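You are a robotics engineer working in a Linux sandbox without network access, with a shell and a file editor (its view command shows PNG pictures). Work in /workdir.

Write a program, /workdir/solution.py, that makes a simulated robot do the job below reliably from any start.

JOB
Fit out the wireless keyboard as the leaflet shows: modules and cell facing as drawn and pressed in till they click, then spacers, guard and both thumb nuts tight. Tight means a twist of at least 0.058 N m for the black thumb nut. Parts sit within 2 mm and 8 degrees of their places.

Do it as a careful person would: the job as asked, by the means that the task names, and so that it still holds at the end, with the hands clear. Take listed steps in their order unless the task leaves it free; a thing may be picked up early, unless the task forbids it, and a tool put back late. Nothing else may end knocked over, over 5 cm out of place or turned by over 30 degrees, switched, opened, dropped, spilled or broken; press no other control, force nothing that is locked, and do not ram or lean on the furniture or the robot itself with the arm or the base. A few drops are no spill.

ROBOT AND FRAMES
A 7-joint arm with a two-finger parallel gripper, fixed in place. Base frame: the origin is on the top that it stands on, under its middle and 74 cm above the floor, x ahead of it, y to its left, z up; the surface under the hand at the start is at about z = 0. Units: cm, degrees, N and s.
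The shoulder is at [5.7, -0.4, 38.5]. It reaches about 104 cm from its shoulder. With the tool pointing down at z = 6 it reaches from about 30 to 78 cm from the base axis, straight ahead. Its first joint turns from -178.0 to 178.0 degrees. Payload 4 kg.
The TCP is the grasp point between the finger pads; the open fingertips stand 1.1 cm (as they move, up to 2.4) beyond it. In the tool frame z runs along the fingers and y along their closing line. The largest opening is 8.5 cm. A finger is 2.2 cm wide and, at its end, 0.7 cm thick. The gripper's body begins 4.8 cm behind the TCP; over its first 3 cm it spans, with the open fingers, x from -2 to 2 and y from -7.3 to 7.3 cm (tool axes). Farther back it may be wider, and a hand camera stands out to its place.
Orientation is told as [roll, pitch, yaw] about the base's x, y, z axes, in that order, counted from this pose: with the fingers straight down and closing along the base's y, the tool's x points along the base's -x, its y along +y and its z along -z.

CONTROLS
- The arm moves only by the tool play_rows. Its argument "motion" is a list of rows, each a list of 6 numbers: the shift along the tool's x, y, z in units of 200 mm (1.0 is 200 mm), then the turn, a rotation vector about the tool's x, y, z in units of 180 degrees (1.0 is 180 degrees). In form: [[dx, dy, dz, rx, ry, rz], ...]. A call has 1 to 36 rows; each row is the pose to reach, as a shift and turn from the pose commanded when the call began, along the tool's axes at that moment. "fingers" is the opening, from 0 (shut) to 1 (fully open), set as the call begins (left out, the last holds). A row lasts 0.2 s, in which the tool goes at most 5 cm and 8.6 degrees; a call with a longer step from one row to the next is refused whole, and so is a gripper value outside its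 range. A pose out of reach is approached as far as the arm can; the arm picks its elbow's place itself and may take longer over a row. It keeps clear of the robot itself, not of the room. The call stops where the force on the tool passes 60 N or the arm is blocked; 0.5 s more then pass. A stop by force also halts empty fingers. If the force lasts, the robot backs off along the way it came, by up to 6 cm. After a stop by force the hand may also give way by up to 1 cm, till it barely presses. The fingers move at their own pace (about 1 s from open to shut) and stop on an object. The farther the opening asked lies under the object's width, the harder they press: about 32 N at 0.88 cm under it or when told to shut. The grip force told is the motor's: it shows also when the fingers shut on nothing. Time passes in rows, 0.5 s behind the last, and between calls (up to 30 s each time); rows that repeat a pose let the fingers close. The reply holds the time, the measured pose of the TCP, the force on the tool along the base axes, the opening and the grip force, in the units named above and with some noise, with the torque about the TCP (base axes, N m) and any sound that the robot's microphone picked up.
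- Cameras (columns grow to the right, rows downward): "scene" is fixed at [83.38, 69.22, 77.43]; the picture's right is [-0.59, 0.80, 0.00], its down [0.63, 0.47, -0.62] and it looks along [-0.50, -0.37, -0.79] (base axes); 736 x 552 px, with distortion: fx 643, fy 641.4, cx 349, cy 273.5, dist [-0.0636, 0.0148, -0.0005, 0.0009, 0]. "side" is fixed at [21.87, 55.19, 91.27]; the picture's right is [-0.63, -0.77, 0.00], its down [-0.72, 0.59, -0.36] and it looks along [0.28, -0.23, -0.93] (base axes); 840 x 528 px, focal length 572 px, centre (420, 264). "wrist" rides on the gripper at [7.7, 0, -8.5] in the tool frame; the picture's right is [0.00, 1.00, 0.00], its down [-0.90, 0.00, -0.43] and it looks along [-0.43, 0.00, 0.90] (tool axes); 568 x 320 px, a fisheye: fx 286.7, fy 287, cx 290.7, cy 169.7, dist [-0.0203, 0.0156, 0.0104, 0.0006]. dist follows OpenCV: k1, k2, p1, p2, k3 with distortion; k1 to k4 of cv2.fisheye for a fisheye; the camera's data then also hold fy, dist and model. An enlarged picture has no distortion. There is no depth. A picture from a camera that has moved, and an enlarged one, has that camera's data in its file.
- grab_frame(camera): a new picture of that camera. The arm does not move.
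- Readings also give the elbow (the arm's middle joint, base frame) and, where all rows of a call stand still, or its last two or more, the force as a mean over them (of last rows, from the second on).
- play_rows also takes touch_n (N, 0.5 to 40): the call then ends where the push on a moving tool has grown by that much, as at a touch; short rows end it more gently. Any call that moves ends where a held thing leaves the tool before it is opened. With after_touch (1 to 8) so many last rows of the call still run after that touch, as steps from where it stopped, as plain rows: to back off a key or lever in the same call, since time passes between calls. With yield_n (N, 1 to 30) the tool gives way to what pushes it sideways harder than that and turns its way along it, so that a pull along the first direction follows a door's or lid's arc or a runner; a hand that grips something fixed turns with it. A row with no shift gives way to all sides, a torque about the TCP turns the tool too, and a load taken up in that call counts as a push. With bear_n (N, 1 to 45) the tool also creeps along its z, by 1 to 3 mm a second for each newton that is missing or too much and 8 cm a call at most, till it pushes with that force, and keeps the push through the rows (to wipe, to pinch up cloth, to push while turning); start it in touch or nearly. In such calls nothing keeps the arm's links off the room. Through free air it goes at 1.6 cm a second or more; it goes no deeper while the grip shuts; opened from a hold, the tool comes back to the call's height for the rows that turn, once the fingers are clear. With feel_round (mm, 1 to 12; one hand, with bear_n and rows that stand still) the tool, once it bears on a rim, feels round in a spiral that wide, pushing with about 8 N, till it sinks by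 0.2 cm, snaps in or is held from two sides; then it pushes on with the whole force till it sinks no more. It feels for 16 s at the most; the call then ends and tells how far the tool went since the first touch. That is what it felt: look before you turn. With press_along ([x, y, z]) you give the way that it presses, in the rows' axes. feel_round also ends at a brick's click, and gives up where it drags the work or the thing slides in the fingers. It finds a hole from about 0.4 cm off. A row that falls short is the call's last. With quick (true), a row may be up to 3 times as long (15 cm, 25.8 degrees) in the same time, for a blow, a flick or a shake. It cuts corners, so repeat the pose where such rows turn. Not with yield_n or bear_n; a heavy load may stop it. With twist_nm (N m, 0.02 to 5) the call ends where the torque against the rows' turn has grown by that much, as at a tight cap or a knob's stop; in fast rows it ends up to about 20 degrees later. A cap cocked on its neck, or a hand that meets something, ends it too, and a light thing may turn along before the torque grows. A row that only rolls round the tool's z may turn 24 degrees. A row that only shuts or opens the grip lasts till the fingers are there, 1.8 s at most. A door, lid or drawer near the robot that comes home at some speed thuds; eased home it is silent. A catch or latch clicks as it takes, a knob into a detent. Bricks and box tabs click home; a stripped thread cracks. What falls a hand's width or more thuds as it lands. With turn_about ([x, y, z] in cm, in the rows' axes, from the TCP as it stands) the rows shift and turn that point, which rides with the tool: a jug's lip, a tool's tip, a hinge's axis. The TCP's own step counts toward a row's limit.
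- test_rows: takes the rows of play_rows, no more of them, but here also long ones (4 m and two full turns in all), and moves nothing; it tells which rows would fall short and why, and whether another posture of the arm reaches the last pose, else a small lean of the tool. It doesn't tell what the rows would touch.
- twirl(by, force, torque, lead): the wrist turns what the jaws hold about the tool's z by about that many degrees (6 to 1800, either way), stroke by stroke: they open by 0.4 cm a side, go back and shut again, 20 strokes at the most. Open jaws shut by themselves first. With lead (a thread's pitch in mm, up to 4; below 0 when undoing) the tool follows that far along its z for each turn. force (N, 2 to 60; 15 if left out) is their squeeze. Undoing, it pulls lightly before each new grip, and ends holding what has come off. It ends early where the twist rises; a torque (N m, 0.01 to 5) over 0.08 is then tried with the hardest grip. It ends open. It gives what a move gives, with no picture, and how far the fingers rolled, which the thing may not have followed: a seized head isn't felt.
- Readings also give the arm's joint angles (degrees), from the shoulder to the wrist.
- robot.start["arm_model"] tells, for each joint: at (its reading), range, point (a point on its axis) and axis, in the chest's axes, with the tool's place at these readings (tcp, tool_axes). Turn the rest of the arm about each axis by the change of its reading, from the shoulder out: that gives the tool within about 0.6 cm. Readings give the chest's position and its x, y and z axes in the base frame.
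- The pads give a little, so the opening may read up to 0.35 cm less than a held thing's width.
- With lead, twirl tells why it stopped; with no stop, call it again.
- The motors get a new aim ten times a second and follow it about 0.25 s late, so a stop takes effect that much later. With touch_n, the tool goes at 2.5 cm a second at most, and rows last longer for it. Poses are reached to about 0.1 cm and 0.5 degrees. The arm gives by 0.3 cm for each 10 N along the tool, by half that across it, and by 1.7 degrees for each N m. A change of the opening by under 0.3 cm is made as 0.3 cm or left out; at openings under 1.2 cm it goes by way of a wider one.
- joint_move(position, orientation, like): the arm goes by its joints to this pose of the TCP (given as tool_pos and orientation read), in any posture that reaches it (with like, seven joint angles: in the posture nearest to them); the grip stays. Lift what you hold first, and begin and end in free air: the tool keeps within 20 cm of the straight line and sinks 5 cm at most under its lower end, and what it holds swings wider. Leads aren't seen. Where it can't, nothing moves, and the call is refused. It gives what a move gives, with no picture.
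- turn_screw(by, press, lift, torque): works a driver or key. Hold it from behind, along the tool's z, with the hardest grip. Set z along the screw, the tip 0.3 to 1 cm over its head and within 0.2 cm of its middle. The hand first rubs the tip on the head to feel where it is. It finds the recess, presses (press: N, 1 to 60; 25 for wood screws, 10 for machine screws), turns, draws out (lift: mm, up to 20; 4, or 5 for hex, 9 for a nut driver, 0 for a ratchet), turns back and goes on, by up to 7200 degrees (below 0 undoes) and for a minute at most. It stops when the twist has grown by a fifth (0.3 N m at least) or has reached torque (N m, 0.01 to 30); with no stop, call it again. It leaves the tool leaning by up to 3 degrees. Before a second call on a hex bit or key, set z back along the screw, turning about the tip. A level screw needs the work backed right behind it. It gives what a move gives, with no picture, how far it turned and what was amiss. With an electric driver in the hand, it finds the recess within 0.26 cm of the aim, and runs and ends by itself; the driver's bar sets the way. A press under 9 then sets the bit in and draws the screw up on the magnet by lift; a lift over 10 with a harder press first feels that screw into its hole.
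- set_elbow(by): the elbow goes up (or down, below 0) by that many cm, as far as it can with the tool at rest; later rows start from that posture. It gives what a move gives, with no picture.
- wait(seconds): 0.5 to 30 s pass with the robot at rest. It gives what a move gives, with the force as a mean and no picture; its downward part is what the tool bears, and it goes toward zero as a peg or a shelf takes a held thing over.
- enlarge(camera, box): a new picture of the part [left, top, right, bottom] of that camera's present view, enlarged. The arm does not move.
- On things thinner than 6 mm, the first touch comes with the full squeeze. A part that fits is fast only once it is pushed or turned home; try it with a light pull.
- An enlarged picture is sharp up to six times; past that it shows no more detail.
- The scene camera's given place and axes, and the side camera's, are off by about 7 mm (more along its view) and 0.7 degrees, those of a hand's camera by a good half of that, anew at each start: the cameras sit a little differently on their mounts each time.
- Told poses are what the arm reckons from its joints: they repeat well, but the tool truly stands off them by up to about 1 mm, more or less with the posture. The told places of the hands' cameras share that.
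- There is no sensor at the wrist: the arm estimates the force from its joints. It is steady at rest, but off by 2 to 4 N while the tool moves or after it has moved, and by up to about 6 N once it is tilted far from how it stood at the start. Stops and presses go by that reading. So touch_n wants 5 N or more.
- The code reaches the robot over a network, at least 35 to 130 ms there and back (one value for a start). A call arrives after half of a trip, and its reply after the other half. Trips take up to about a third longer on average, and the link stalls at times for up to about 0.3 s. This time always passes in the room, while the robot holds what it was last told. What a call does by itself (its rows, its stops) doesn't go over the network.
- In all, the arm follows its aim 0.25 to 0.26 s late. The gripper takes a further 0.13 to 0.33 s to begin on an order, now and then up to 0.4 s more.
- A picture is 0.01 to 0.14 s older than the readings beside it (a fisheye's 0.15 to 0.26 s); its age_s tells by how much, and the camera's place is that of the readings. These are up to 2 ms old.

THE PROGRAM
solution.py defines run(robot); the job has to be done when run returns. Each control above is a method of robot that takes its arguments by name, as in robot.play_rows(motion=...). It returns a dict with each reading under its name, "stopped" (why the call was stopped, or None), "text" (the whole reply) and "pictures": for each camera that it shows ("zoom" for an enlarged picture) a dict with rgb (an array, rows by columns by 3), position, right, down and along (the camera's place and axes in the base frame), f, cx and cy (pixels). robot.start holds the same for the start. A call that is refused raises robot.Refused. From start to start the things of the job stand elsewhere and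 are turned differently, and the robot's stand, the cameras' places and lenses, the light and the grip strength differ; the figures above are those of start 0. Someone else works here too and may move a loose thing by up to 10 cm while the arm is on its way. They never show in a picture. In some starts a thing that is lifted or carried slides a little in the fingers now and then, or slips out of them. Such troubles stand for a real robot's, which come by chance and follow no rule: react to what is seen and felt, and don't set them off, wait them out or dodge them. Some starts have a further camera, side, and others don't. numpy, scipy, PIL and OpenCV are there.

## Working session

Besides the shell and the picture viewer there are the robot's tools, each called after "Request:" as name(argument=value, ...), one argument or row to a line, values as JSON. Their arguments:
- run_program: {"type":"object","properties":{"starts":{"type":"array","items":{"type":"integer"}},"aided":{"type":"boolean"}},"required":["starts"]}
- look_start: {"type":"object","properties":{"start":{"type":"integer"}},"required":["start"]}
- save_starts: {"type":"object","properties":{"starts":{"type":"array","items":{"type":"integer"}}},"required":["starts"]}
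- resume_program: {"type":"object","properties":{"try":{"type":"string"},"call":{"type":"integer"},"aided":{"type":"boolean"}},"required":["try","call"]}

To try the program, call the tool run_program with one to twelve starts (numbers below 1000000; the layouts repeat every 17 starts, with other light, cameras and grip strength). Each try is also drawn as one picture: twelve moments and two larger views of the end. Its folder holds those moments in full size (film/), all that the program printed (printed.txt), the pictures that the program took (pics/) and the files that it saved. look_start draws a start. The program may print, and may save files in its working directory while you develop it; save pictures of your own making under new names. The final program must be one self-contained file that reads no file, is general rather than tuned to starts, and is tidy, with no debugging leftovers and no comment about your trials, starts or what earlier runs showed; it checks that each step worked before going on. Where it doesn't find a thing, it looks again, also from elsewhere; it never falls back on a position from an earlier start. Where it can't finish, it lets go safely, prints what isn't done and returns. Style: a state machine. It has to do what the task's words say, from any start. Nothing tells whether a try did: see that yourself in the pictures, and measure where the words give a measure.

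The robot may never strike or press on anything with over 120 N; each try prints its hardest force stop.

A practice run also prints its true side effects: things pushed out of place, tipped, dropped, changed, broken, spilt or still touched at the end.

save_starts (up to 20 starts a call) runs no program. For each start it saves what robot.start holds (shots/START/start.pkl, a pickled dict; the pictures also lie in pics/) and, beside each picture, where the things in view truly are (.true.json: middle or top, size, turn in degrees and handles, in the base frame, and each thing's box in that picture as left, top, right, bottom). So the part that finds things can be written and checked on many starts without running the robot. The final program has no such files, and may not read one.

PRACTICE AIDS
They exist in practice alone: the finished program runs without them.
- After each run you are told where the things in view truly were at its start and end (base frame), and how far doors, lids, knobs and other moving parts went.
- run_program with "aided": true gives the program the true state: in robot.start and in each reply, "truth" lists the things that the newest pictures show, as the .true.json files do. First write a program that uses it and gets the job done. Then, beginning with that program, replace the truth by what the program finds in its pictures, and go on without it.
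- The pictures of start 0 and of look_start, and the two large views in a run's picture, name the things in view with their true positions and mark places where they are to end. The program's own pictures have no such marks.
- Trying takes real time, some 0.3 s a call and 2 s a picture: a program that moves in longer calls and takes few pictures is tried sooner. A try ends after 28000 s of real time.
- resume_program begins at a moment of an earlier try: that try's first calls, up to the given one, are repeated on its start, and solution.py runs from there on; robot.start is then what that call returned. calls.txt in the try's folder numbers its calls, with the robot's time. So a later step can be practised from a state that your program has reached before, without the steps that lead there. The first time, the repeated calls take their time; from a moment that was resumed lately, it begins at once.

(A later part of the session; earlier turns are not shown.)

```bash
cd /workdir; ls; ls src dev; wc -l src/*.py; cat dev/mk.sh
```

```text
__pycache__
dev
pics
runs
shots
solution.py
src
start0
v
dev:
ba.py
ba3.pkl
base.py
cal
collect.py
cols.pkl
common.py
ds.py
e1.py
fit2.py
fit_kb.py
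fit_parts.py
mk.sh
mont.py
ortho.py
t1.py
t10.py
t11.py
t12.py
t13.py
t14.py
t15.py
t2.py
t3.py
t4.py
t5.py
t6.py
t7.py
t8.py
t9.py
t_board.py
t_grip.py
t_kin.py
t_stand.py
vis0.py
x1.py
x2.py
x3.py

src:
s0_geom.py
s1_models.py
s2_vision.py
s3_arm.py
s4_plan.py
s5_eyes.py
  177 src/s0_geom.py
  102 src/s1_models.py
  324 src/s2_vision.py
  142 src/s3_arm.py
  279 src/s4_plan.py
  137 src/s5_eyes.py
 1161 total
cd /workdir; cat src/s[0-5]*.py dev/common.py dev/$1.py > solution.py; python -m py_compile solution.py
```

```bash
cd /workdir; cat src/s0_geom.py src/s1_models.py
```

```text
"""Fits out the wireless keyboard: three modules, the cell, two spacers, the guard and two thumb nuts.

Lengths are in cm, angles in degrees, and poses are 4 x 4 matrices in the robot's base frame.
Every thing is known as a set of painted convex solids. The same solids serve to find it in the
pictures and to keep the hand clear of it.
"""
import collections
import functools
import itertools

import cv2
import numpy as np
from scipy.ndimage import gaussian_filter
from scipy.optimize import least_squares
from scipy.spatial import ConvexHull
from scipy.spatial.transform import Rotation

X, Y, Z = np.eye(3)


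class Setback(Exception):
    """A step did not work; the state machine decides how to go on."""


# ---------------------------------------------------------------- geometry

def turn(vector):
    return cv2.Rodrigues(np.radians(np.asarray(vector, float)))[0]


def turn_of(R):
    return np.degrees(Rotation.from_matrix(R[:3, :3]).as_rotvec())


def pose(p=(0, 0, 0), R=None):
    T = np.eye(4)
    T[:3, 3] = p
    if R is not None:
        T[:3, :3] = R
    return T


def inverse(T):
    return pose(-T[:3, :3].T @ T[:3, 3], T[:3, :3].T)


def carry(T, points):
    return np.asarray(points, float) @ T[:3, :3].T + T[:3, 3]


def nudged(T, shift=(0, 0, 0), spin=(0, 0, 0)):
    """The pose shifted, and turned about its own origin, along the axes of its parent frame."""
    return pose(T[:3, 3] + shift, turn(spin) @ T[:3, :3])


def gap(A, B):
    """The shift and the turn that lead from pose A to pose B."""
    return np.r_[B[:3, 3] - A[:3, 3], turn_of(B[:3, :3] @ A[:3, :3].T)]


def norm(v):
    return np.linalg.norm(v, axis=-1)


def unit(v):
    return v / (norm(v)[..., None] + 1e-12)


def angle(a, b):
    return np.degrees(np.arccos(np.clip(unit(a) @ unit(b), -1, 1)))


def wrap(a):
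    return (a + 180) % 360 - 180


def heading(v):
    return np.degrees(np.arctan2(v[1], v[0]))


def righting(a, b=Z):
    """The least turn that brings direction a to direction b."""
    axis = np.cross(a, b)
    return turn(unit(axis if norm(axis) > 1e-9 else np.cross(a, X + 0.3 * Y)) * angle(a, b))


def level(T, z):
    """The pose set upright at the height z."""
    return pose([T[0, 3], T[1, 3], z], righting(T[:3, 2]) @ T[:3, :3])


def hand_axes(azimuth, pitch=0.0, roll=0.0):
    """Fingers down and the camera toward azimuth; a pitch above 0 leans the hand away from the camera's side."""
    return turn(Z * azimuth) @ np.diag([1.0, -1.0, -1.0]) @ turn(Y * pitch) @ turn(X * roll)


def span(half, middle=0.0):
    return middle - half, middle + half


def box(x, y, z):
    return np.array(list(itertools.product(x, y, z)), float)


def ring(radius, z, sides=24, at=(0, 0)):
    a = np.arange(sides) * 2 * np.pi / sides
    return np.c_[at[0] + radius * np.cos(a), at[1] + radius * np.sin(a), np.full(sides, z)]


def rod(radius, z, sides=24, at=(0, 0)):
    return np.vstack([ring(radius, height, sides, at) for height in z])


def skin(x, y, z, step):
    """Points spread over the faces of a box."""
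    axes = [np.linspace(a, b, max(2, int(np.ceil(abs(b - a) / step)) + 1)) for a, b in (x, y, z)]
    grid = box(*axes)
    return grid[((grid == grid.min(0)) | (grid == grid.max(0))).any(1)]


class Shape:
    """Painted convex solids, with points strung along their edges."""

    def __init__(self, solids, spacing=0.1):
        self.paints = np.array([paint for paint, _ in solids])
        self.solids = [np.asarray(points, float) for _, points in solids]
        self.corners = np.vstack(self.solids)
        planes, edges = [], []
        for k, points in enumerate(self.solids):
            hull = ConvexHull(points)
            faces = hull.equations
            planes.append(np.unique(faces.round(6), axis=0))
            for i, j in [(i, j) for i, row in enumerate(hull.neighbors) for j in row if j > i]:
                bend = faces[i, :3] @ faces[j, :3]
                a, b = points[list(set(hull.simplices[i]) & set(hull.simplices[j]))]
                if bend < 0.99999 and norm(b - a) > 0.01:
                    count = max(1, int(norm(b - a) / spacing))
                    rest = np.r_[unit(b - a), faces[i, :3], faces[j, :3], bend > 0.85, k]
                    edges += [np.r_[a + (b - a) * (n + 0.5) / count, rest] for n in range(count)]
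        self.first = np.cumsum([0] + [len(p) for p in planes[:-1]])
        self.planes = np.vstack(planes).astype(np.float32)
        edges = np.array(edges)
        self.dots, self.tangents, self.left, self.right = np.split(edges[:, :12], 4, axis=1)
        self.smooth, self.owner = edges[:, 12] > 0, edges[:, 13].astype(int)
        self.low, self.high, self.radius = self.corners.min(0), self.corners.max(0), norm(self.corners).max()
        hull = np.unique(ConvexHull(self.corners).equations.round(3), axis=0)
        stable = hull[((-hull[:, :3] * hull[:, 3:]) @ hull[:, :3].T + hull[:, 3]).max(1) < 0.04]
        self.ups, self.heights = unit(-stable[:, :3]), -stable[:, 3]
        self.bold = np.array([norm(np.ptp(points, axis=0)) > 0.65 for points in self.solids])[self.owner]

    def cast(self, origin, rays):
        """For each ray, the solid that it meets first (-1 for none) and how far off that is."""
        slope = self.planes[:, :3] @ rays.T.astype(np.float32)
        slope[slope == 0] = 1e-9
        far = -(self.planes[:, :3] @ origin + self.planes[:, 3]).astype(np.float32)[:, None] / slope
        enter = np.maximum.reduceat(np.where(slope < 0, far, -np.inf), self.first)
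        leave = np.minimum.reduceat(np.where(slope > 0, far, np.inf), self.first)
        enter[(enter >= leave) | (enter < 0)] = np.inf
        depth = enter.min(0)
        return np.where(np.isfinite(depth), enter.argmin(0), -1), depth

    def edges_seen(self, eye, fine=True):
        """The indices of the edge points that show from there; those of tiny solids only if fine."""
        toward, paints = eye - self.dots, self.paints[self.owner]
        left, right = (self.left * toward).sum(1) > 0, (self.right * toward).sum(1) > 0
        index = np.flatnonzero(np.where(self.smooth, left != right, left | right | (paints == "glass"))
                               & (self.bold | fine) & (paints != "unseen"))
        toward, aside = toward[index], 0.02 * unit(np.cross(self.tangents[index], toward[index]))
        open_air = self.cast(eye, unit(-toward))[1] > norm(toward) - np.where(self.smooth[index], 0.3, 0.03)
        beside = [self.cast(eye, unit(s * aside - toward))[0] == self.owner[index] for s in (-1, 1)]
        return index[open_air & (beside[0] | beside[1]) | (paints[index] == "glass")]

    def distance(self, points):
        """How far each point lies outside the solids, at the least."""
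        heights = self.planes[:, :3] @ points.T.astype(np.float32) + self.planes[:, 3:]
        return np.maximum.reduceat(heights, self.first).min(0)


# ---------------------------------------------------------------- the things

COLOURS = dict(white=(200, 200, 200), black=(35, 35, 38), hole=(5, 5, 5), blue=(30, 50, 130), red=(150, 40, 35),
               purple=(80, 35, 110), gold=(170, 135, 65), steel=(120, 120, 120), unseen=(170, 170, 160))

# Each paint's shades, from the dullest to the one under glare.
SHADES = dict(blue=[(12, 22, 60), (25, 42, 105), (70, 80, 145), (165, 168, 200)],
              red=[(70, 12, 14), (140, 30, 34), (160, 85, 92), (215, 175, 185)],
              purple=[(45, 18, 70), (90, 45, 130), (130, 100, 160), (185, 165, 205)],
              green=[(8, 42, 18), (28, 95, 48), (60, 160, 95), (85, 170, 115)],
              gold=[(22, 35, 10), (55, 65, 22), (100, 75, 22), (185, 135, 45), (235, 210, 110)],
              black=[(8, 18, 14), (12, 12, 12), (30, 30, 33), (65, 65, 72)],
              steel=[(85, 85, 85), (140, 140, 145), (245, 245, 255)],
              hole=[(0, 0, 0), (12, 7, 3)])

TELLTALES = dict(blue=dict(blue=1), red=dict(red=1), purple=dict(purple=1, black=0.3, gold=0.3), cell=dict(green=1, red=1),
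                 spacer=dict(gold=1), nut=dict(black=1))

# The kit's frame lies on the table under the middle of the green board: x to the right, y toward the leaflet.
BOARD_TOP, DECK, ROW = 1.0, 2.2, -0.65
SOCKET_TOP, STUD_TOP, STUDS, HOLDER = DECK + 0.7, DECK + 2.89, (-9.4, 9.4), -5.8
SOCKETS = dict(blue=(-1.6, 1.052, 1.675, 0.762, 12), red=(2.3, 0.921, 0.914, 0.635, 6), purple=(6.0, 0.67, 1.294, 0.381, 9))


def keyboard_solids():
    solids = [("white", box(span(10.2), (-5.0, 2.17), (DECK - 0.01, DECK))),
              ("unseen", box(span(9.65), (-10.4, -4.65), (DECK, DECK + 1.65)))]
    for paint, (x, half_x, half_y, row, count) in SOCKETS.items():
        solids += [(paint, box(span(half_x + 0.257, x), span(half_y + 0.257, ROW), (DECK, DECK + 0.003))),
                   ("black", box(span(half_x, x), span(half_y, ROW), (DECK, SOCKET_TOP)))]
    for x in STUDS:
        solids += [("gold", rod(0.553, (DECK, DECK + 0.003), 24, (x, ROW))),
                   ("steel", np.vstack([rod(0.198, (DECK, STUD_TOP - 0.19), 16, (x, ROW)), ring(0.08, STUD_TOP, 16, (x, ROW))]))]
    solids.append(("black", box(span(0.941, HOLDER), span(2.843, ROW), (DECK, DECK + 0.163))))
    for paint, side in (("red", 1), ("black", -1)):
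        solids.append((paint, box(span(0.589, HOLDER), span(0.137, ROW + side * 2.708), (DECK, DECK + 1.378))))
        solids += [("steel", box(span(0.084, HOLDER + x), span(0.3, ROW + side * 1.8), (DECK, DECK + 1.08))) for x in (-0.841, 0.841)]
    return solids


def fixture_solids():
    """The keyboard's nest, and the foam blocks, pegs, rails and pins that the parts came on."""
    wood = [box(span(11.1), (-11.5, 3.0), (0, DECK - 0.2))]
    wood += [box(span(0.2, x), span(0.3, y), (0, 1.65)) for x in span(0.93, -17.5) for y in span(1.8, -4)]
    wood += [box(span(0.3, x), span(2.2, 8.5), (0, 1.7)) for x in span(6.4)]
    wood += [rod(0.17, (0, 2.0), 8, (x, y)) for x in (17, 23) for y in (4.5, -4)]
    foam = [box(span(half_x, x), span(half_y, y), (0, 1.7))
            for x, y, half_x, half_y in ((-23.5, 5.5, 1.05, 1.7), (-17.5, 5.5, 0.92, 0.95), (-23.5, -4, 0.67, 1.3))]
    return [("gold", points) for points in wood] + [("black", points) for points in foam]


def leaflet_solids():
    """A leaning sheet on a prop, printed with a frame of panels; its origin lies under the middle of its foot."""
    face = pose([0, 0, 0.3], turn(X * 60))
    panels = [box(x, y, (0, 0.01)) for x in ((-20.1, 0), (0, 20.1)) for y in ((1.0, 9.75), (9.75, 18.45), (18.45, 27.25))]
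    return [("paper", carry(face, points)) for points in panels + [box(span(21), (0.15, 30.3), (-0.4, 0))]] \
        + [("unseen", [(x, y, z) for x in span(20.9) for y, z in ((0.6, 0), (15.4, 26), (19.5, 0))])]


KEYBOARD = Shape(keyboard_solids(), 0.15)
BOARD = Shape([("mat", box(span(29), span(11.5), (0, BOARD_TOP)))], 50)
FIXTURES = Shape(fixture_solids(), 5)
LEAFLET = Shape(leaflet_solids(), 0.5)
STAND = Shape([("unseen", box((-9, 15), (-12, 23), (0, 10.3))), ("unseen", rod(6, (0, 30), 8, (6, 0))),
               ("unseen", rod(5, (0, 90), 8, (-3, 17)))], 50)
LEAFLET_ZONE = Shape([("unseen", [(x, y, z) for x in (-34, 34) for y, z in ((12, 0), (26, 27), (40, 27), (40, 0))])], 50)


def module_solids(paint, half_x, half_y, fittings, pads=True):
    """A module's frame lies in the middle of its board; its marked end is toward y."""
    row, count = SOCKETS[paint][3:]
    solids = [(paint, box(span(half_x), span(half_y), span(0.08)))]
    solids += [(finish, box(span(half), y, (0.08, top))) for finish, half, y, top in fittings]
    for x in (-row, row):
        solids.append(("black", box(span(0.125, x), span(0.127 * count), (-0.33, -0.08))))
        for y in (np.arange(count) - (count - 1) / 2) * 0.254:
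            solids.append(("gold", box(span(0.034, x), span(0.034, y), (-0.88, -0.33))))
            solids += [("gold", rod(0.097, (0.08, 0.082), 12, (x, y)))] * pads
    return solids


def lying(points):
    return points[:, [0, 2, 1]]


SHAPES = dict(
    blue=Shape(module_solids("blue", 0.9, 1.65, [("steel", 0.41, (1.04, 1.7), 0.4), ("black", 0.35, (-0.6, 0.1), 0.175)])),
    red=Shape(module_solids("red", 0.8, 1.4, [("steel", 0.485, (-1.18, 0.28), 0.3)])),
    purple=Shape(module_solids("purple", 0.7, 1.9, [("black", 0.6, (-1.8, 1.2), 0.295), ("gold", 0.45, (1.2, 1.91), 0.195)], False)),
    cell=Shape([("green", lying(rod(0.705, (-2.33, 1.25)))), ("red", lying(rod(0.705, (1.25, 2.34)))),
                ("steel", lying(rod(0.7, (-2.48, -2.33)))), ("steel", lying(rod(0.27, (2.34, 2.48))))]),
    spacer=Shape([("gold", rod(0.6, span(1.0), 6)), ("hole", rod(0.22, span(1.002), 6))]),
    nut=Shape([("black", np.vstack([rod(0.79, (-0.28, 0.34)), rod(0.73, (-0.35, 0.42)), ring(0.44, -0.45)])), ("black", rod(0.44, (-0.88, -0.45))),
               ("hole", rod(0.21, (-0.882, 0.422)))]))
SHAPES["guard"] = Shape([("glass", np.vstack([rod(0.5, span(0.15), 16, (x, y)) for x in span(9.7) for y in span(2.2)]))]
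                        + [("glass", rod(0.22, span(0.15), 16, (x, 0))) for x in STUDS], 0.12)
MARKS = dict(dict.fromkeys(SOCKETS, [1.5 * Y, -1.5 * Y, X]), cell=[2 * Y, -2 * Y], spacer=[Z, -Z], nut=[Z, -Z])

# The grips from straight above with which a part can be seated: the pads' offsets along it, and their depths below its origin.
SEATING_GRIPS = dict(dict.fromkeys(SOCKETS, ((0, -0.3, 0.3, -0.6, 0.6), (0.2,))), cell=((0, -0.25, 0.25), (0.45, 0.3)),
                     spacer=((0, -0.4, 0.4), (0.4, 0.1, -0.2)), nut=((0,), (0.5, 0.3)), guard=((1.4,), (0.4, 0.2, 0.05)))
```

```bash
cd /workdir; cat src/s2_vision.py
```

```text
# ---------------------------------------------------------------- pictures

class View:
    """An enlarged picture and the pose of the camera that took it."""

    def __init__(self, picture, correction, white=(1, 1, 1)):
        axes = np.array([picture["right"], picture["down"], picture["along"]]).T
        self.told = pose(picture["position"], Rotation.from_matrix(axes).as_matrix())
        self.pose = self.told @ correction
        self.f, self.centre = picture["f"], np.array([picture["cx"], picture["cy"]])
        self.image = cv2.GaussianBlur(np.float32(picture["rgb"] / white), (0, 0), 0.8)
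        self.size = np.array(self.image.shape[1::-1])
        self.masks = []

    @property
    def eye(self):
        return self.pose[:3, 3]

    def project(self, points):
        q = (points - self.eye) @ self.pose[:3, :3]
        return q[..., :2] / np.maximum(q[..., 2:], 1e-3) * self.f + self.centre

    def rays(self, pixels):
        flat = (pixels - self.centre) / self.f
        return unit(np.concatenate([flat, np.ones_like(flat[..., :1])], -1) @ self.pose[:3, :3].T)

    def holds(self, pixels, border=3):
        return ((pixels >= border) & (pixels < self.size - border)).all(-1)

    def scale(self, point):
        """Pixels for each cm at that point."""
        return self.f / ((point - self.eye) @ self.pose[:3, 2])

    def sample(self, pixels, blur=0.0):
        image = cv2.GaussianBlur(self.image, (0, 0), blur) if blur > 0.5 else self.image
        pixels = pixels.astype(np.float32)
        return cv2.remap(image, pixels[..., 0], pixels[..., 1], cv2.INTER_LINEAR, borderMode=cv2.BORDER_REPLICATE)

    def edge_map(self, faint):
        """At each pixel a vector at twice the angle of the edge there, of length 1 for a clear one."""
        smooth = cv2.GaussianBlur(self.image, (0, 0), 1.1)
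        dx, dy = (cv2.Sobel(smooth, -1, *order) / (smooth.mean(2, keepdims=True) + 40) for order in ((1, 0), (0, 1)))
        twofold = np.dstack([(dx * dx - dy * dy).sum(2), 2 * (dx * dy).sum(2)])
        return twofold / (norm(twofold)[..., None] + faint)

    def cast(self, shape, T, rays):
        return shape.cast(carry(inverse(T), self.eye), rays @ T[:3, :3])

    def hidden(self, rays, depth):
        """Which rays meet one of the things in front (masks) short of the given depth."""
        covered = np.zeros(len(rays), bool)
        for shape, T in self.masks:
            covered |= self.cast(shape, T, rays)[1] < depth
        return covered


def outline(shape, T, view, fine=True):
    """The edge points that the view shows, with their pixels and their normals in the picture."""
    index = shape.edges_seen(carry(inverse(T), view.eye), fine)
    points = carry(T, shape.dots[index])
    pixels = view.project(points)
    normals = unit(view.project(points + 0.01 * shape.tangents[index] @ T[:3, :3].T) - pixels)[:, ::-1] * [-1, 1]
    keep = view.holds(pixels, 5)
    for side in (-4, 4):
        keep &= ~view.hidden(view.rays(pixels + side * normals), norm(points - view.eye))
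    return points[keep], pixels[keep], normals[keep]


def edge_offsets(view, pixels, normals, reach):
    """Along each normal, the offset of the nearest clear edge and its contrast."""
    steps = np.arange(-np.ceil(reach) - 2, np.ceil(reach) + 3)
    line = pixels[:, None] + normals[:, None] * steps[:, None]
    across = (normals[:, ::-1] * [1, -1])[:, None]
    colour = sum(view.sample(line + w * across) for w in (-2, 0, 2)) / 3
    slope = norm(colour[:, 2:] - colour[:, :-2]) / ((colour[:, 2:] + colour[:, :-2]).mean(2) / 2 + 40)
    before, here, after = slope[:, :-2], slope[:, 1:-1], slope[:, 2:]
    steps = steps[2:-2]
    merit = np.minimum(here, 0.4) * ((here >= before) & (here > after)) * np.exp(-0.5 * (steps / (0.6 * reach)) ** 2)
    pick = np.arange(len(pixels)), merit.argmax(1)
    fine = 0.5 * (before - after)[pick] / ((before + after - 2 * here)[pick] - 1e-9)
    return steps[pick[1]] + np.clip(fine, -0.5, 0.5), here[pick] * (merit[pick] > 0)


class Fit:
    """A pose laid on the edges in pictures. support is the share of the outline that the pictures bear out."""

    def __init__(self, shape, T, views, reaches=(10, 6, 4, 3, 2), doubt=(1, 1, 1, 20, 20, 20)):
        play = [0.03 * view.scale(T[:3, 3]) if len(views) > 1 else 1e-3 for view in views for _ in "uv"]
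        prior = np.diag(1 / np.square(np.r_[doubt, play]))
        self.pose, self.support, self.certainty = T, 0.0, prior[:6, :6]
        self.slips = np.zeros((len(views), 2))
        for reach in reaches:
            J, offsets, contrast = (np.concatenate(column) for column in zip(*(
                self.equations(shape, view, k, reach) for k, view in enumerate(views))))
            if len(J) < 10:
                return
            clear = np.clip((contrast - 0.02) / 0.08, 0, 1)
            step, pull = np.zeros(len(prior)), prior @ np.r_[gap(self.pose, T), -self.slips.ravel()]
            for width in np.maximum(0.7, 0.6 * reach * 0.75 ** np.arange(6)):
                weights = clear / (1 + ((offsets - J @ step) / width) ** 2) ** 2 / 4
                normal = J.T @ (J * weights[:, None]) + prior
                step = np.linalg.solve(normal, J.T @ (weights * offsets) + pull)
            self.pose, self.certainty = nudged(self.pose, step[:3], step[3:6]), normal[:6, :6]
            self.slips += step[6:].reshape(-1, 2)
            self.support = np.mean(clear * (np.abs(offsets - J @ step) < 1.2))

    def equations(self, shape, view, k, reach):
        points, pixels, normals = outline(shape, self.pose, view, reach < 6)
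        if not len(points):
            return np.zeros((0, 6 + self.slips.size)), [], []
        shift = np.stack([((view.project(points + 1e-4 * e) - pixels) * normals).sum(1) for e in (X, Y, Z)], 1) / 1e-4
        spin = np.radians(np.cross(points - self.pose[:3, 3], shift))
        slip = np.kron(np.eye(len(self.slips))[k], normals)
        return (np.hstack([shift, spin, slip]), *edge_offsets(view, pixels + self.slips[k], normals, reach))


def pixel_grid(low, high, step):
    return np.dstack(np.meshgrid(np.arange(low[0], high[0], step), np.arange(low[1], high[1], step)))


def slide_onto(shape, T, view, reach, grain=0.15):
    """Slides a drawing of the shape over the picture by up to reach; gives the pose and how alike they are there."""
    middle = carry(T, shape.corners.mean(0))
    step = max(2.0, grain * view.scale(middle))
    corners = view.project(carry(T, shape.corners))
    low, high = np.maximum(corners.min(0), 0), np.minimum(corners.max(0), view.size)
    if (high - low).min() < 8 * step:
        return T, 0.0
    grid = pixel_grid(low, high, step)
    rays = view.rays(grid.reshape(-1, 2))
    solid, depth = view.cast(shape, T, rays)
    drawing = np.float32([np.mean(COLOURS[paint]) for paint in shape.paints])[solid].reshape(grid.shape[:2])
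    known = (np.isfinite(depth) & ~view.hidden(rays, depth)).reshape(grid.shape[:2]).astype(np.float32)
    margin = int(reach * view.scale(middle) / step) + 1
    seen = view.sample(pixel_grid(low - margin * step, high + margin * step, step), step / 2).mean(2)
    alike = np.nan_to_num(cv2.matchTemplate(seen, drawing, cv2.TM_CCOEFF_NORMED, mask=known), posinf=0, neginf=0)
    _, best, _, at = cv2.minMaxLoc(alike)
    ray = view.rays(view.project(middle) + (np.array(at) - margin) * step)
    return nudged(T, view.eye + ray * (middle - view.eye)[2] / ray[2] - middle), best


def sweep(shape, T, views, reach, turns, step=0.3):
    """The poses, shifted on the level and turned, in which a large shape's outline best meets the edges."""
    maps = [cv2.GaussianBlur(view.edge_map(0.1), (0, 0), 0.5 * step * view.scale(T[:3, 3])) for view in views]
    seen = [shape.edges_seen(carry(inverse(T), view.eye)) for view in views]
    seen = [index[np.linspace(0, len(index) - 1, 150).astype(int)] for index in seen]
    shifts = box(np.arange(-reach[0], reach[0], step), np.arange(-reach[1], reach[1], step), [0]) @ T[:3, :3].T
    found = []
    for spin in turns:
        turned, merit = nudged(T, spin=Z * spin), 0
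        for view, edges, index in zip(views, maps, seen):
            points = carry(turned, shape.dots[index])
            a, b = unit(view.project(points + 0.01 * shape.tangents[index] @ turned[:3, :3].T) - view.project(points)).T
            q = np.float32((points - view.eye) @ view.pose[:3, :3]) + np.float32(shifts @ view.pose[:3, :3])[:, None]
            met = cv2.remap(edges, q[..., :2] / q[..., 2:] * np.float32(view.f) + np.float32(view.centre), None, cv2.INTER_NEAREST)
            merit = merit + met.reshape(len(q), -1) @ np.float32(np.c_[b * b - a * a, -2 * a * b].ravel())
        found.append((merit.max(), nudged(turned, shifts[merit.argmax()])))
    return [T for _, T in sorted(found, key=lambda entry: -entry[0])[:3]]


def tint(colours):
    """Colours in terms that shade changes little: two ratios and a muted brightness."""
    logs = np.log(np.asarray(colours, np.float32) + 10)
    return np.stack([logs[..., 0] - logs[..., 1], logs[..., 2] - logs[..., 1], 0.15 * logs.mean(-1)], -1)


def likeness(tints, paint):
    """From 0 to 1, how well each tint goes with the range of the paint's shades."""
    least = np.full(tints.shape[:-1], np.inf, np.float32)
    shades = tint(SHADES[paint])
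    for a, b in zip(shades, shades[1:]):
        share = np.clip((tints - a) @ (b - a) / ((b - a) @ (b - a)), 0, 1)
        least = np.minimum(least, norm(tints - a - share[..., None] * (b - a)))
    return 1 / (1 + (least / 0.1) ** 4)


def commonness(tints, examples):
    """From 0 to 1, how usual each tint is among the examples, or among their shadows."""
    def cells(values):
        return tuple(np.clip((values - [-1, -1, 0.3]) / 0.025, 0, [79, 79, 23]).astype(int).reshape(-1, 3).T)

    counts = np.zeros((80, 80, 24))
    for darker, weight in enumerate((1, 0.6, 0.4, 0.2, 0.1, 0.04)):
        np.add.at(counts, cells(examples - [0, 0, 0.03 * darker]), weight / len(examples))
    return np.tanh(gaussian_filter(counts, (1.2, 1.2, 0.8))[cells(tints)] / 0.001).reshape(tints.shape[:-1])


class Pattern:
    """Spots on a shape's faces and dots on its long edges, with the directions from which each one shows."""

    def __init__(self, shape, marks):
        self.marks = np.array(marks)
        dice = np.random.default_rng(0)
        hulls = [ConvexHull(points) for points in shape.solids]
        triangles = np.vstack([hull.points[hull.simplices] for hull in hulls])
        areas = norm(np.cross(triangles[:, 1] - triangles[:, 0], triangles[:, 2] - triangles[:, 0])) / 2
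        pick = np.searchsorted(np.cumsum(areas), (np.arange(500) + 0.5) / 500 * areas.sum())
        spots = (triangles[pick] * dice.dirichlet((1, 1, 1), 500)[..., None]).sum(1)
        normals = np.vstack([hull.equations[:, :3] for hull in hulls])[pick] * areas.sum() / 500
        paints = np.repeat(shape.paints, [len(hull.simplices) for hull in hulls])[pick]
        self.directions = unit(dice.normal(size=(400, 3)))
        exposed = np.array([shape.cast(eye, unit(spots - eye))[1] > norm(spots - eye) - 0.001 for eye in 19 * self.directions])
        keep = exposed.any(0)
        self.spots, self.normals, self.exposed = np.float32(spots[keep]), np.float32(normals[keep]), exposed[:, keep]
        self.paints, self.layers = np.unique(paints[keep], return_inverse=True)
        seen = [shape.edges_seen(eye, False) for eye in 19 * self.directions]
        picks = np.array([index[np.linspace(0, len(index) - 1, 100).astype(int)] for index in seen])
        self.dots, self.tangents = np.float32(shape.dots[picks]), np.float32(shape.tangents[picks])
        self.length = np.array([len(index) for index in seen]) * 0.1


class Match:
    """Rates many poses of a pattern at once by the colours and the edges in one view."""
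    STEP = 4

    def __init__(self, pattern, view, centre, radius):
        self.pattern, self.view, self.scale = pattern, view, view.scale(centre) / self.STEP
        grid = pixel_grid((0, 0), view.size, self.STEP)
        tints = tint(view.sample(grid, 1.5))
        shown = ~view.hidden(view.rays(grid.reshape(-1, 2)), norm(centre - view.eye) + 0.5).reshape(grid.shape[:2])
        around = shown & (norm(grid - view.project(centre)) > radius * view.scale(centre))
        usual = commonness(tints, tints[around if around.sum() > 500 else shown])
        maps = [np.clip(np.log((likeness(tints, paint) + 0.02) / (usual + 0.02)) / 3, -1, 1) for paint in pattern.paints]
        maps += list(cv2.resize(view.edge_map(0.3), grid.shape[1::-1], interpolation=cv2.INTER_AREA).transpose(2, 0, 1))
        self.sharp = np.float32(maps) * shown

    def blur(self, width):
        self.maps = gaussian_filter(self.sharp, (0, width * self.scale, width * self.scale))
        self.maps[-2:] *= np.hypot(1, 1.6 * width * self.scale)
        self.maps[:, [0, -1]] = self.maps[:, :, [0, -1]] = 0

    def rate(self, R, t, slip=(0, 0)):
        pattern, view = self.pattern, self.view
        toward = np.float32((unit(view.eye - t)[:, None] @ R)[:, 0])
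        side = (toward @ pattern.directions.T).argmax(1)
        axes, origin = np.float32(R.transpose(0, 2, 1) @ view.pose[:3, :3]), np.float32((t - view.eye) @ view.pose[:3, :3])[:, None]

        def cells(q):
            return [np.clip((q[..., k] / q[..., 2] * view.f + view.centre[k] + slip[k]) / self.STEP + 0.5, 0, size - 1).astype(np.int32)
                    for k, size in zip((1, 0), self.maps.shape[1:])]

        rows, columns = cells(pattern.spots @ axes + origin)
        colour = (np.maximum(toward @ pattern.normals.T, 0) * pattern.exposed[side] * self.maps[pattern.layers, rows, columns]).sum(1)
        rows, columns = cells(pattern.dots[side] @ axes + origin)
        a, b = np.moveaxis((pattern.tangents[side] @ axes)[..., :2], 2, 0)
        edge = (b * b - a * a) * self.maps[-2, rows, columns] - 2 * a * b * self.maps[-1, rows, columns]
        return colour + 0.25 * pattern.length[side] * (edge - 0.3 * (a * a + b * b)).mean(1)


def breed(matches, R, t, freedom, count):
    """Breeds the best from many guesses at a pose; gives the leading ones that differ from each other."""
    dice, marks = np.random.default_rng(0), matches[0].pattern.marks
    for width, kept, rounds in ((0.2, 200, 4), (0.1, 80, 5), (0.05, 30, 6), (0.025, 12, 6)):
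        for match in matches:
            match.blur(width)
        merit = sum(match.rate(R, t) for match in matches)
        leaders = distinct(marks @ R.transpose(0, 2, 1) + t[:, None], merit, kept)
        R, t, merit = R[leaders], t[leaders], merit[leaders]
        for _ in range(rounds):
            steps = width * dice.uniform(0.2, 1, (12 * len(R), 1)) * dice.normal(size=(12 * len(R), 6)) @ freedom
            young_R, young_t = Rotation.from_rotvec(steps[:, 3:]).as_matrix() @ np.tile(R, (12, 1, 1)), np.tile(t, (12, 1)) + steps[:, :3]
            young = sum(match.rate(young_R, young_t) for match in matches)
            best = young.reshape(12, -1).argmax(0) * len(R) + np.arange(len(R))
            better = young[best] > merit
            R[better], t[better], merit[better] = young_R[best[better]], young_t[best[better]], young[best[better]]
    return [pose(t[k], R[k]) for k in distinct(marks @ R.transpose(0, 2, 1) + t[:, None], merit, count)]


def distinct(marks, merit, count):
    order, leaders = np.argsort(-merit), []
    while len(order) and len(leaders) < count:
        leaders.append(order[0])
        order = order[norm(marks[order] - marks[order[0]]).max(1) > 0.3]
    return leaders


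@functools.lru_cache(None)
def pattern_of(kind):
    return Pattern(SHAPES[kind], MARKS[kind])


def best_fit(fits, matches):
    """Of (odds, fit) pairs the likeliest fit; its credit is how well both edges and colours bear it out."""
    for odds, fit in fits:
        merit = np.mean([match.rate(fit.pose[None, :3, :3], fit.pose[None, :3, 3], slip) for match, slip in zip(matches, fit.slips)])
        fit.credit = odds * fit.support * merit
    return max((fit for _, fit in fits), key=lambda fit: fit.credit)


def recognise(kind, views, spot, ground):
    """The fit of a part that lies about there: at rest on the ground or, less likely, leaning on something."""
    shape, dice, count = SHAPES[kind], np.random.default_rng(0), 10000
    matches = [Match(pattern_of(kind), view, spot, shape.radius + 1) for view in views]
    R, t = Rotation.random(count, random_state=0).as_matrix(), spot + dice.normal(size=(count, 3)) * [0.55, 0.55, 0.35]
    fits = [(0.88, Fit(shape, T, views, (12, 8, 6, 4, 3, 2))) for T in breed(matches, R, t, np.eye(6), 3)]
    rest = (R[:, 2] @ shape.ups.T).argmax(1)
    R = Rotation.from_rotvec(dice.uniform(0, 2 * np.pi, (count, 1)) * Z).as_matrix() @ np.array([righting(up) for up in shape.ups])[rest]
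    t[:, 2] = ground + shape.heights[rest]
    fits += [(1.0, Fit(shape, T, views, (10, 8, 6, 4, 3, 2), (1, 1, 0.03, 0.3, 0.3, 20)))
             for T in breed(matches, R, t, np.diag([1, 1, 0, 0, 0, 1]), 4)]
    return best_fit(fits, matches)


def blobs(kind, views, room, middle, radius):
    """Spots that stand out in the part's colours where no known thing has them, the strongest first."""
    grid = pixel_grid(middle[:2] - radius, middle[:2] + radius, 0.25)
    points = np.dstack([grid, room.floor(grid.reshape(-1, 2), ("board",)).reshape(grid.shape[:2]) + 0.7])
    strength, shown = 0, 0
    for view in views:
        pixels = view.project(points)
        rays, tints = view.rays(pixels.reshape(-1, 2)), tint(view.sample(pixels, 0.08 * view.scale(middle)))
        known = room.paints_met(view.eye, rays).reshape(grid.shape[:2])
        clear = view.holds(pixels) & ~view.hidden(rays, np.inf).reshape(known.shape) & (known != "paper")
        marks = 0
        for paint, weight in TELLTALES[kind].items():
            like = likeness(tints, paint)
            like -= cv2.morphologyEx(cv2.GaussianBlur(like, (0, 0), 1), cv2.MORPH_OPEN, np.ones((13, 13)))
            marks += weight * np.maximum(like, 0) * cv2.erode(np.uint8(clear & (known != paint)), np.ones((4, 4)))
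        marks *= np.where(np.isin(known, ("", "mat")), 1, 0.4)
        strength, shown = strength + np.sqrt(gaussian_filter(marks, 1.6 * SHAPES[kind].radius + 0.5)), shown + clear
    strength = (strength / np.maximum(shown, 1.5)) ** 2
    peaks = (strength == cv2.dilate(strength, np.ones((9, 9)))) & (strength > 0.012)
    return sorted(zip(strength[peaks], points[peaks]), key=lambda peak: -peak[0])
```

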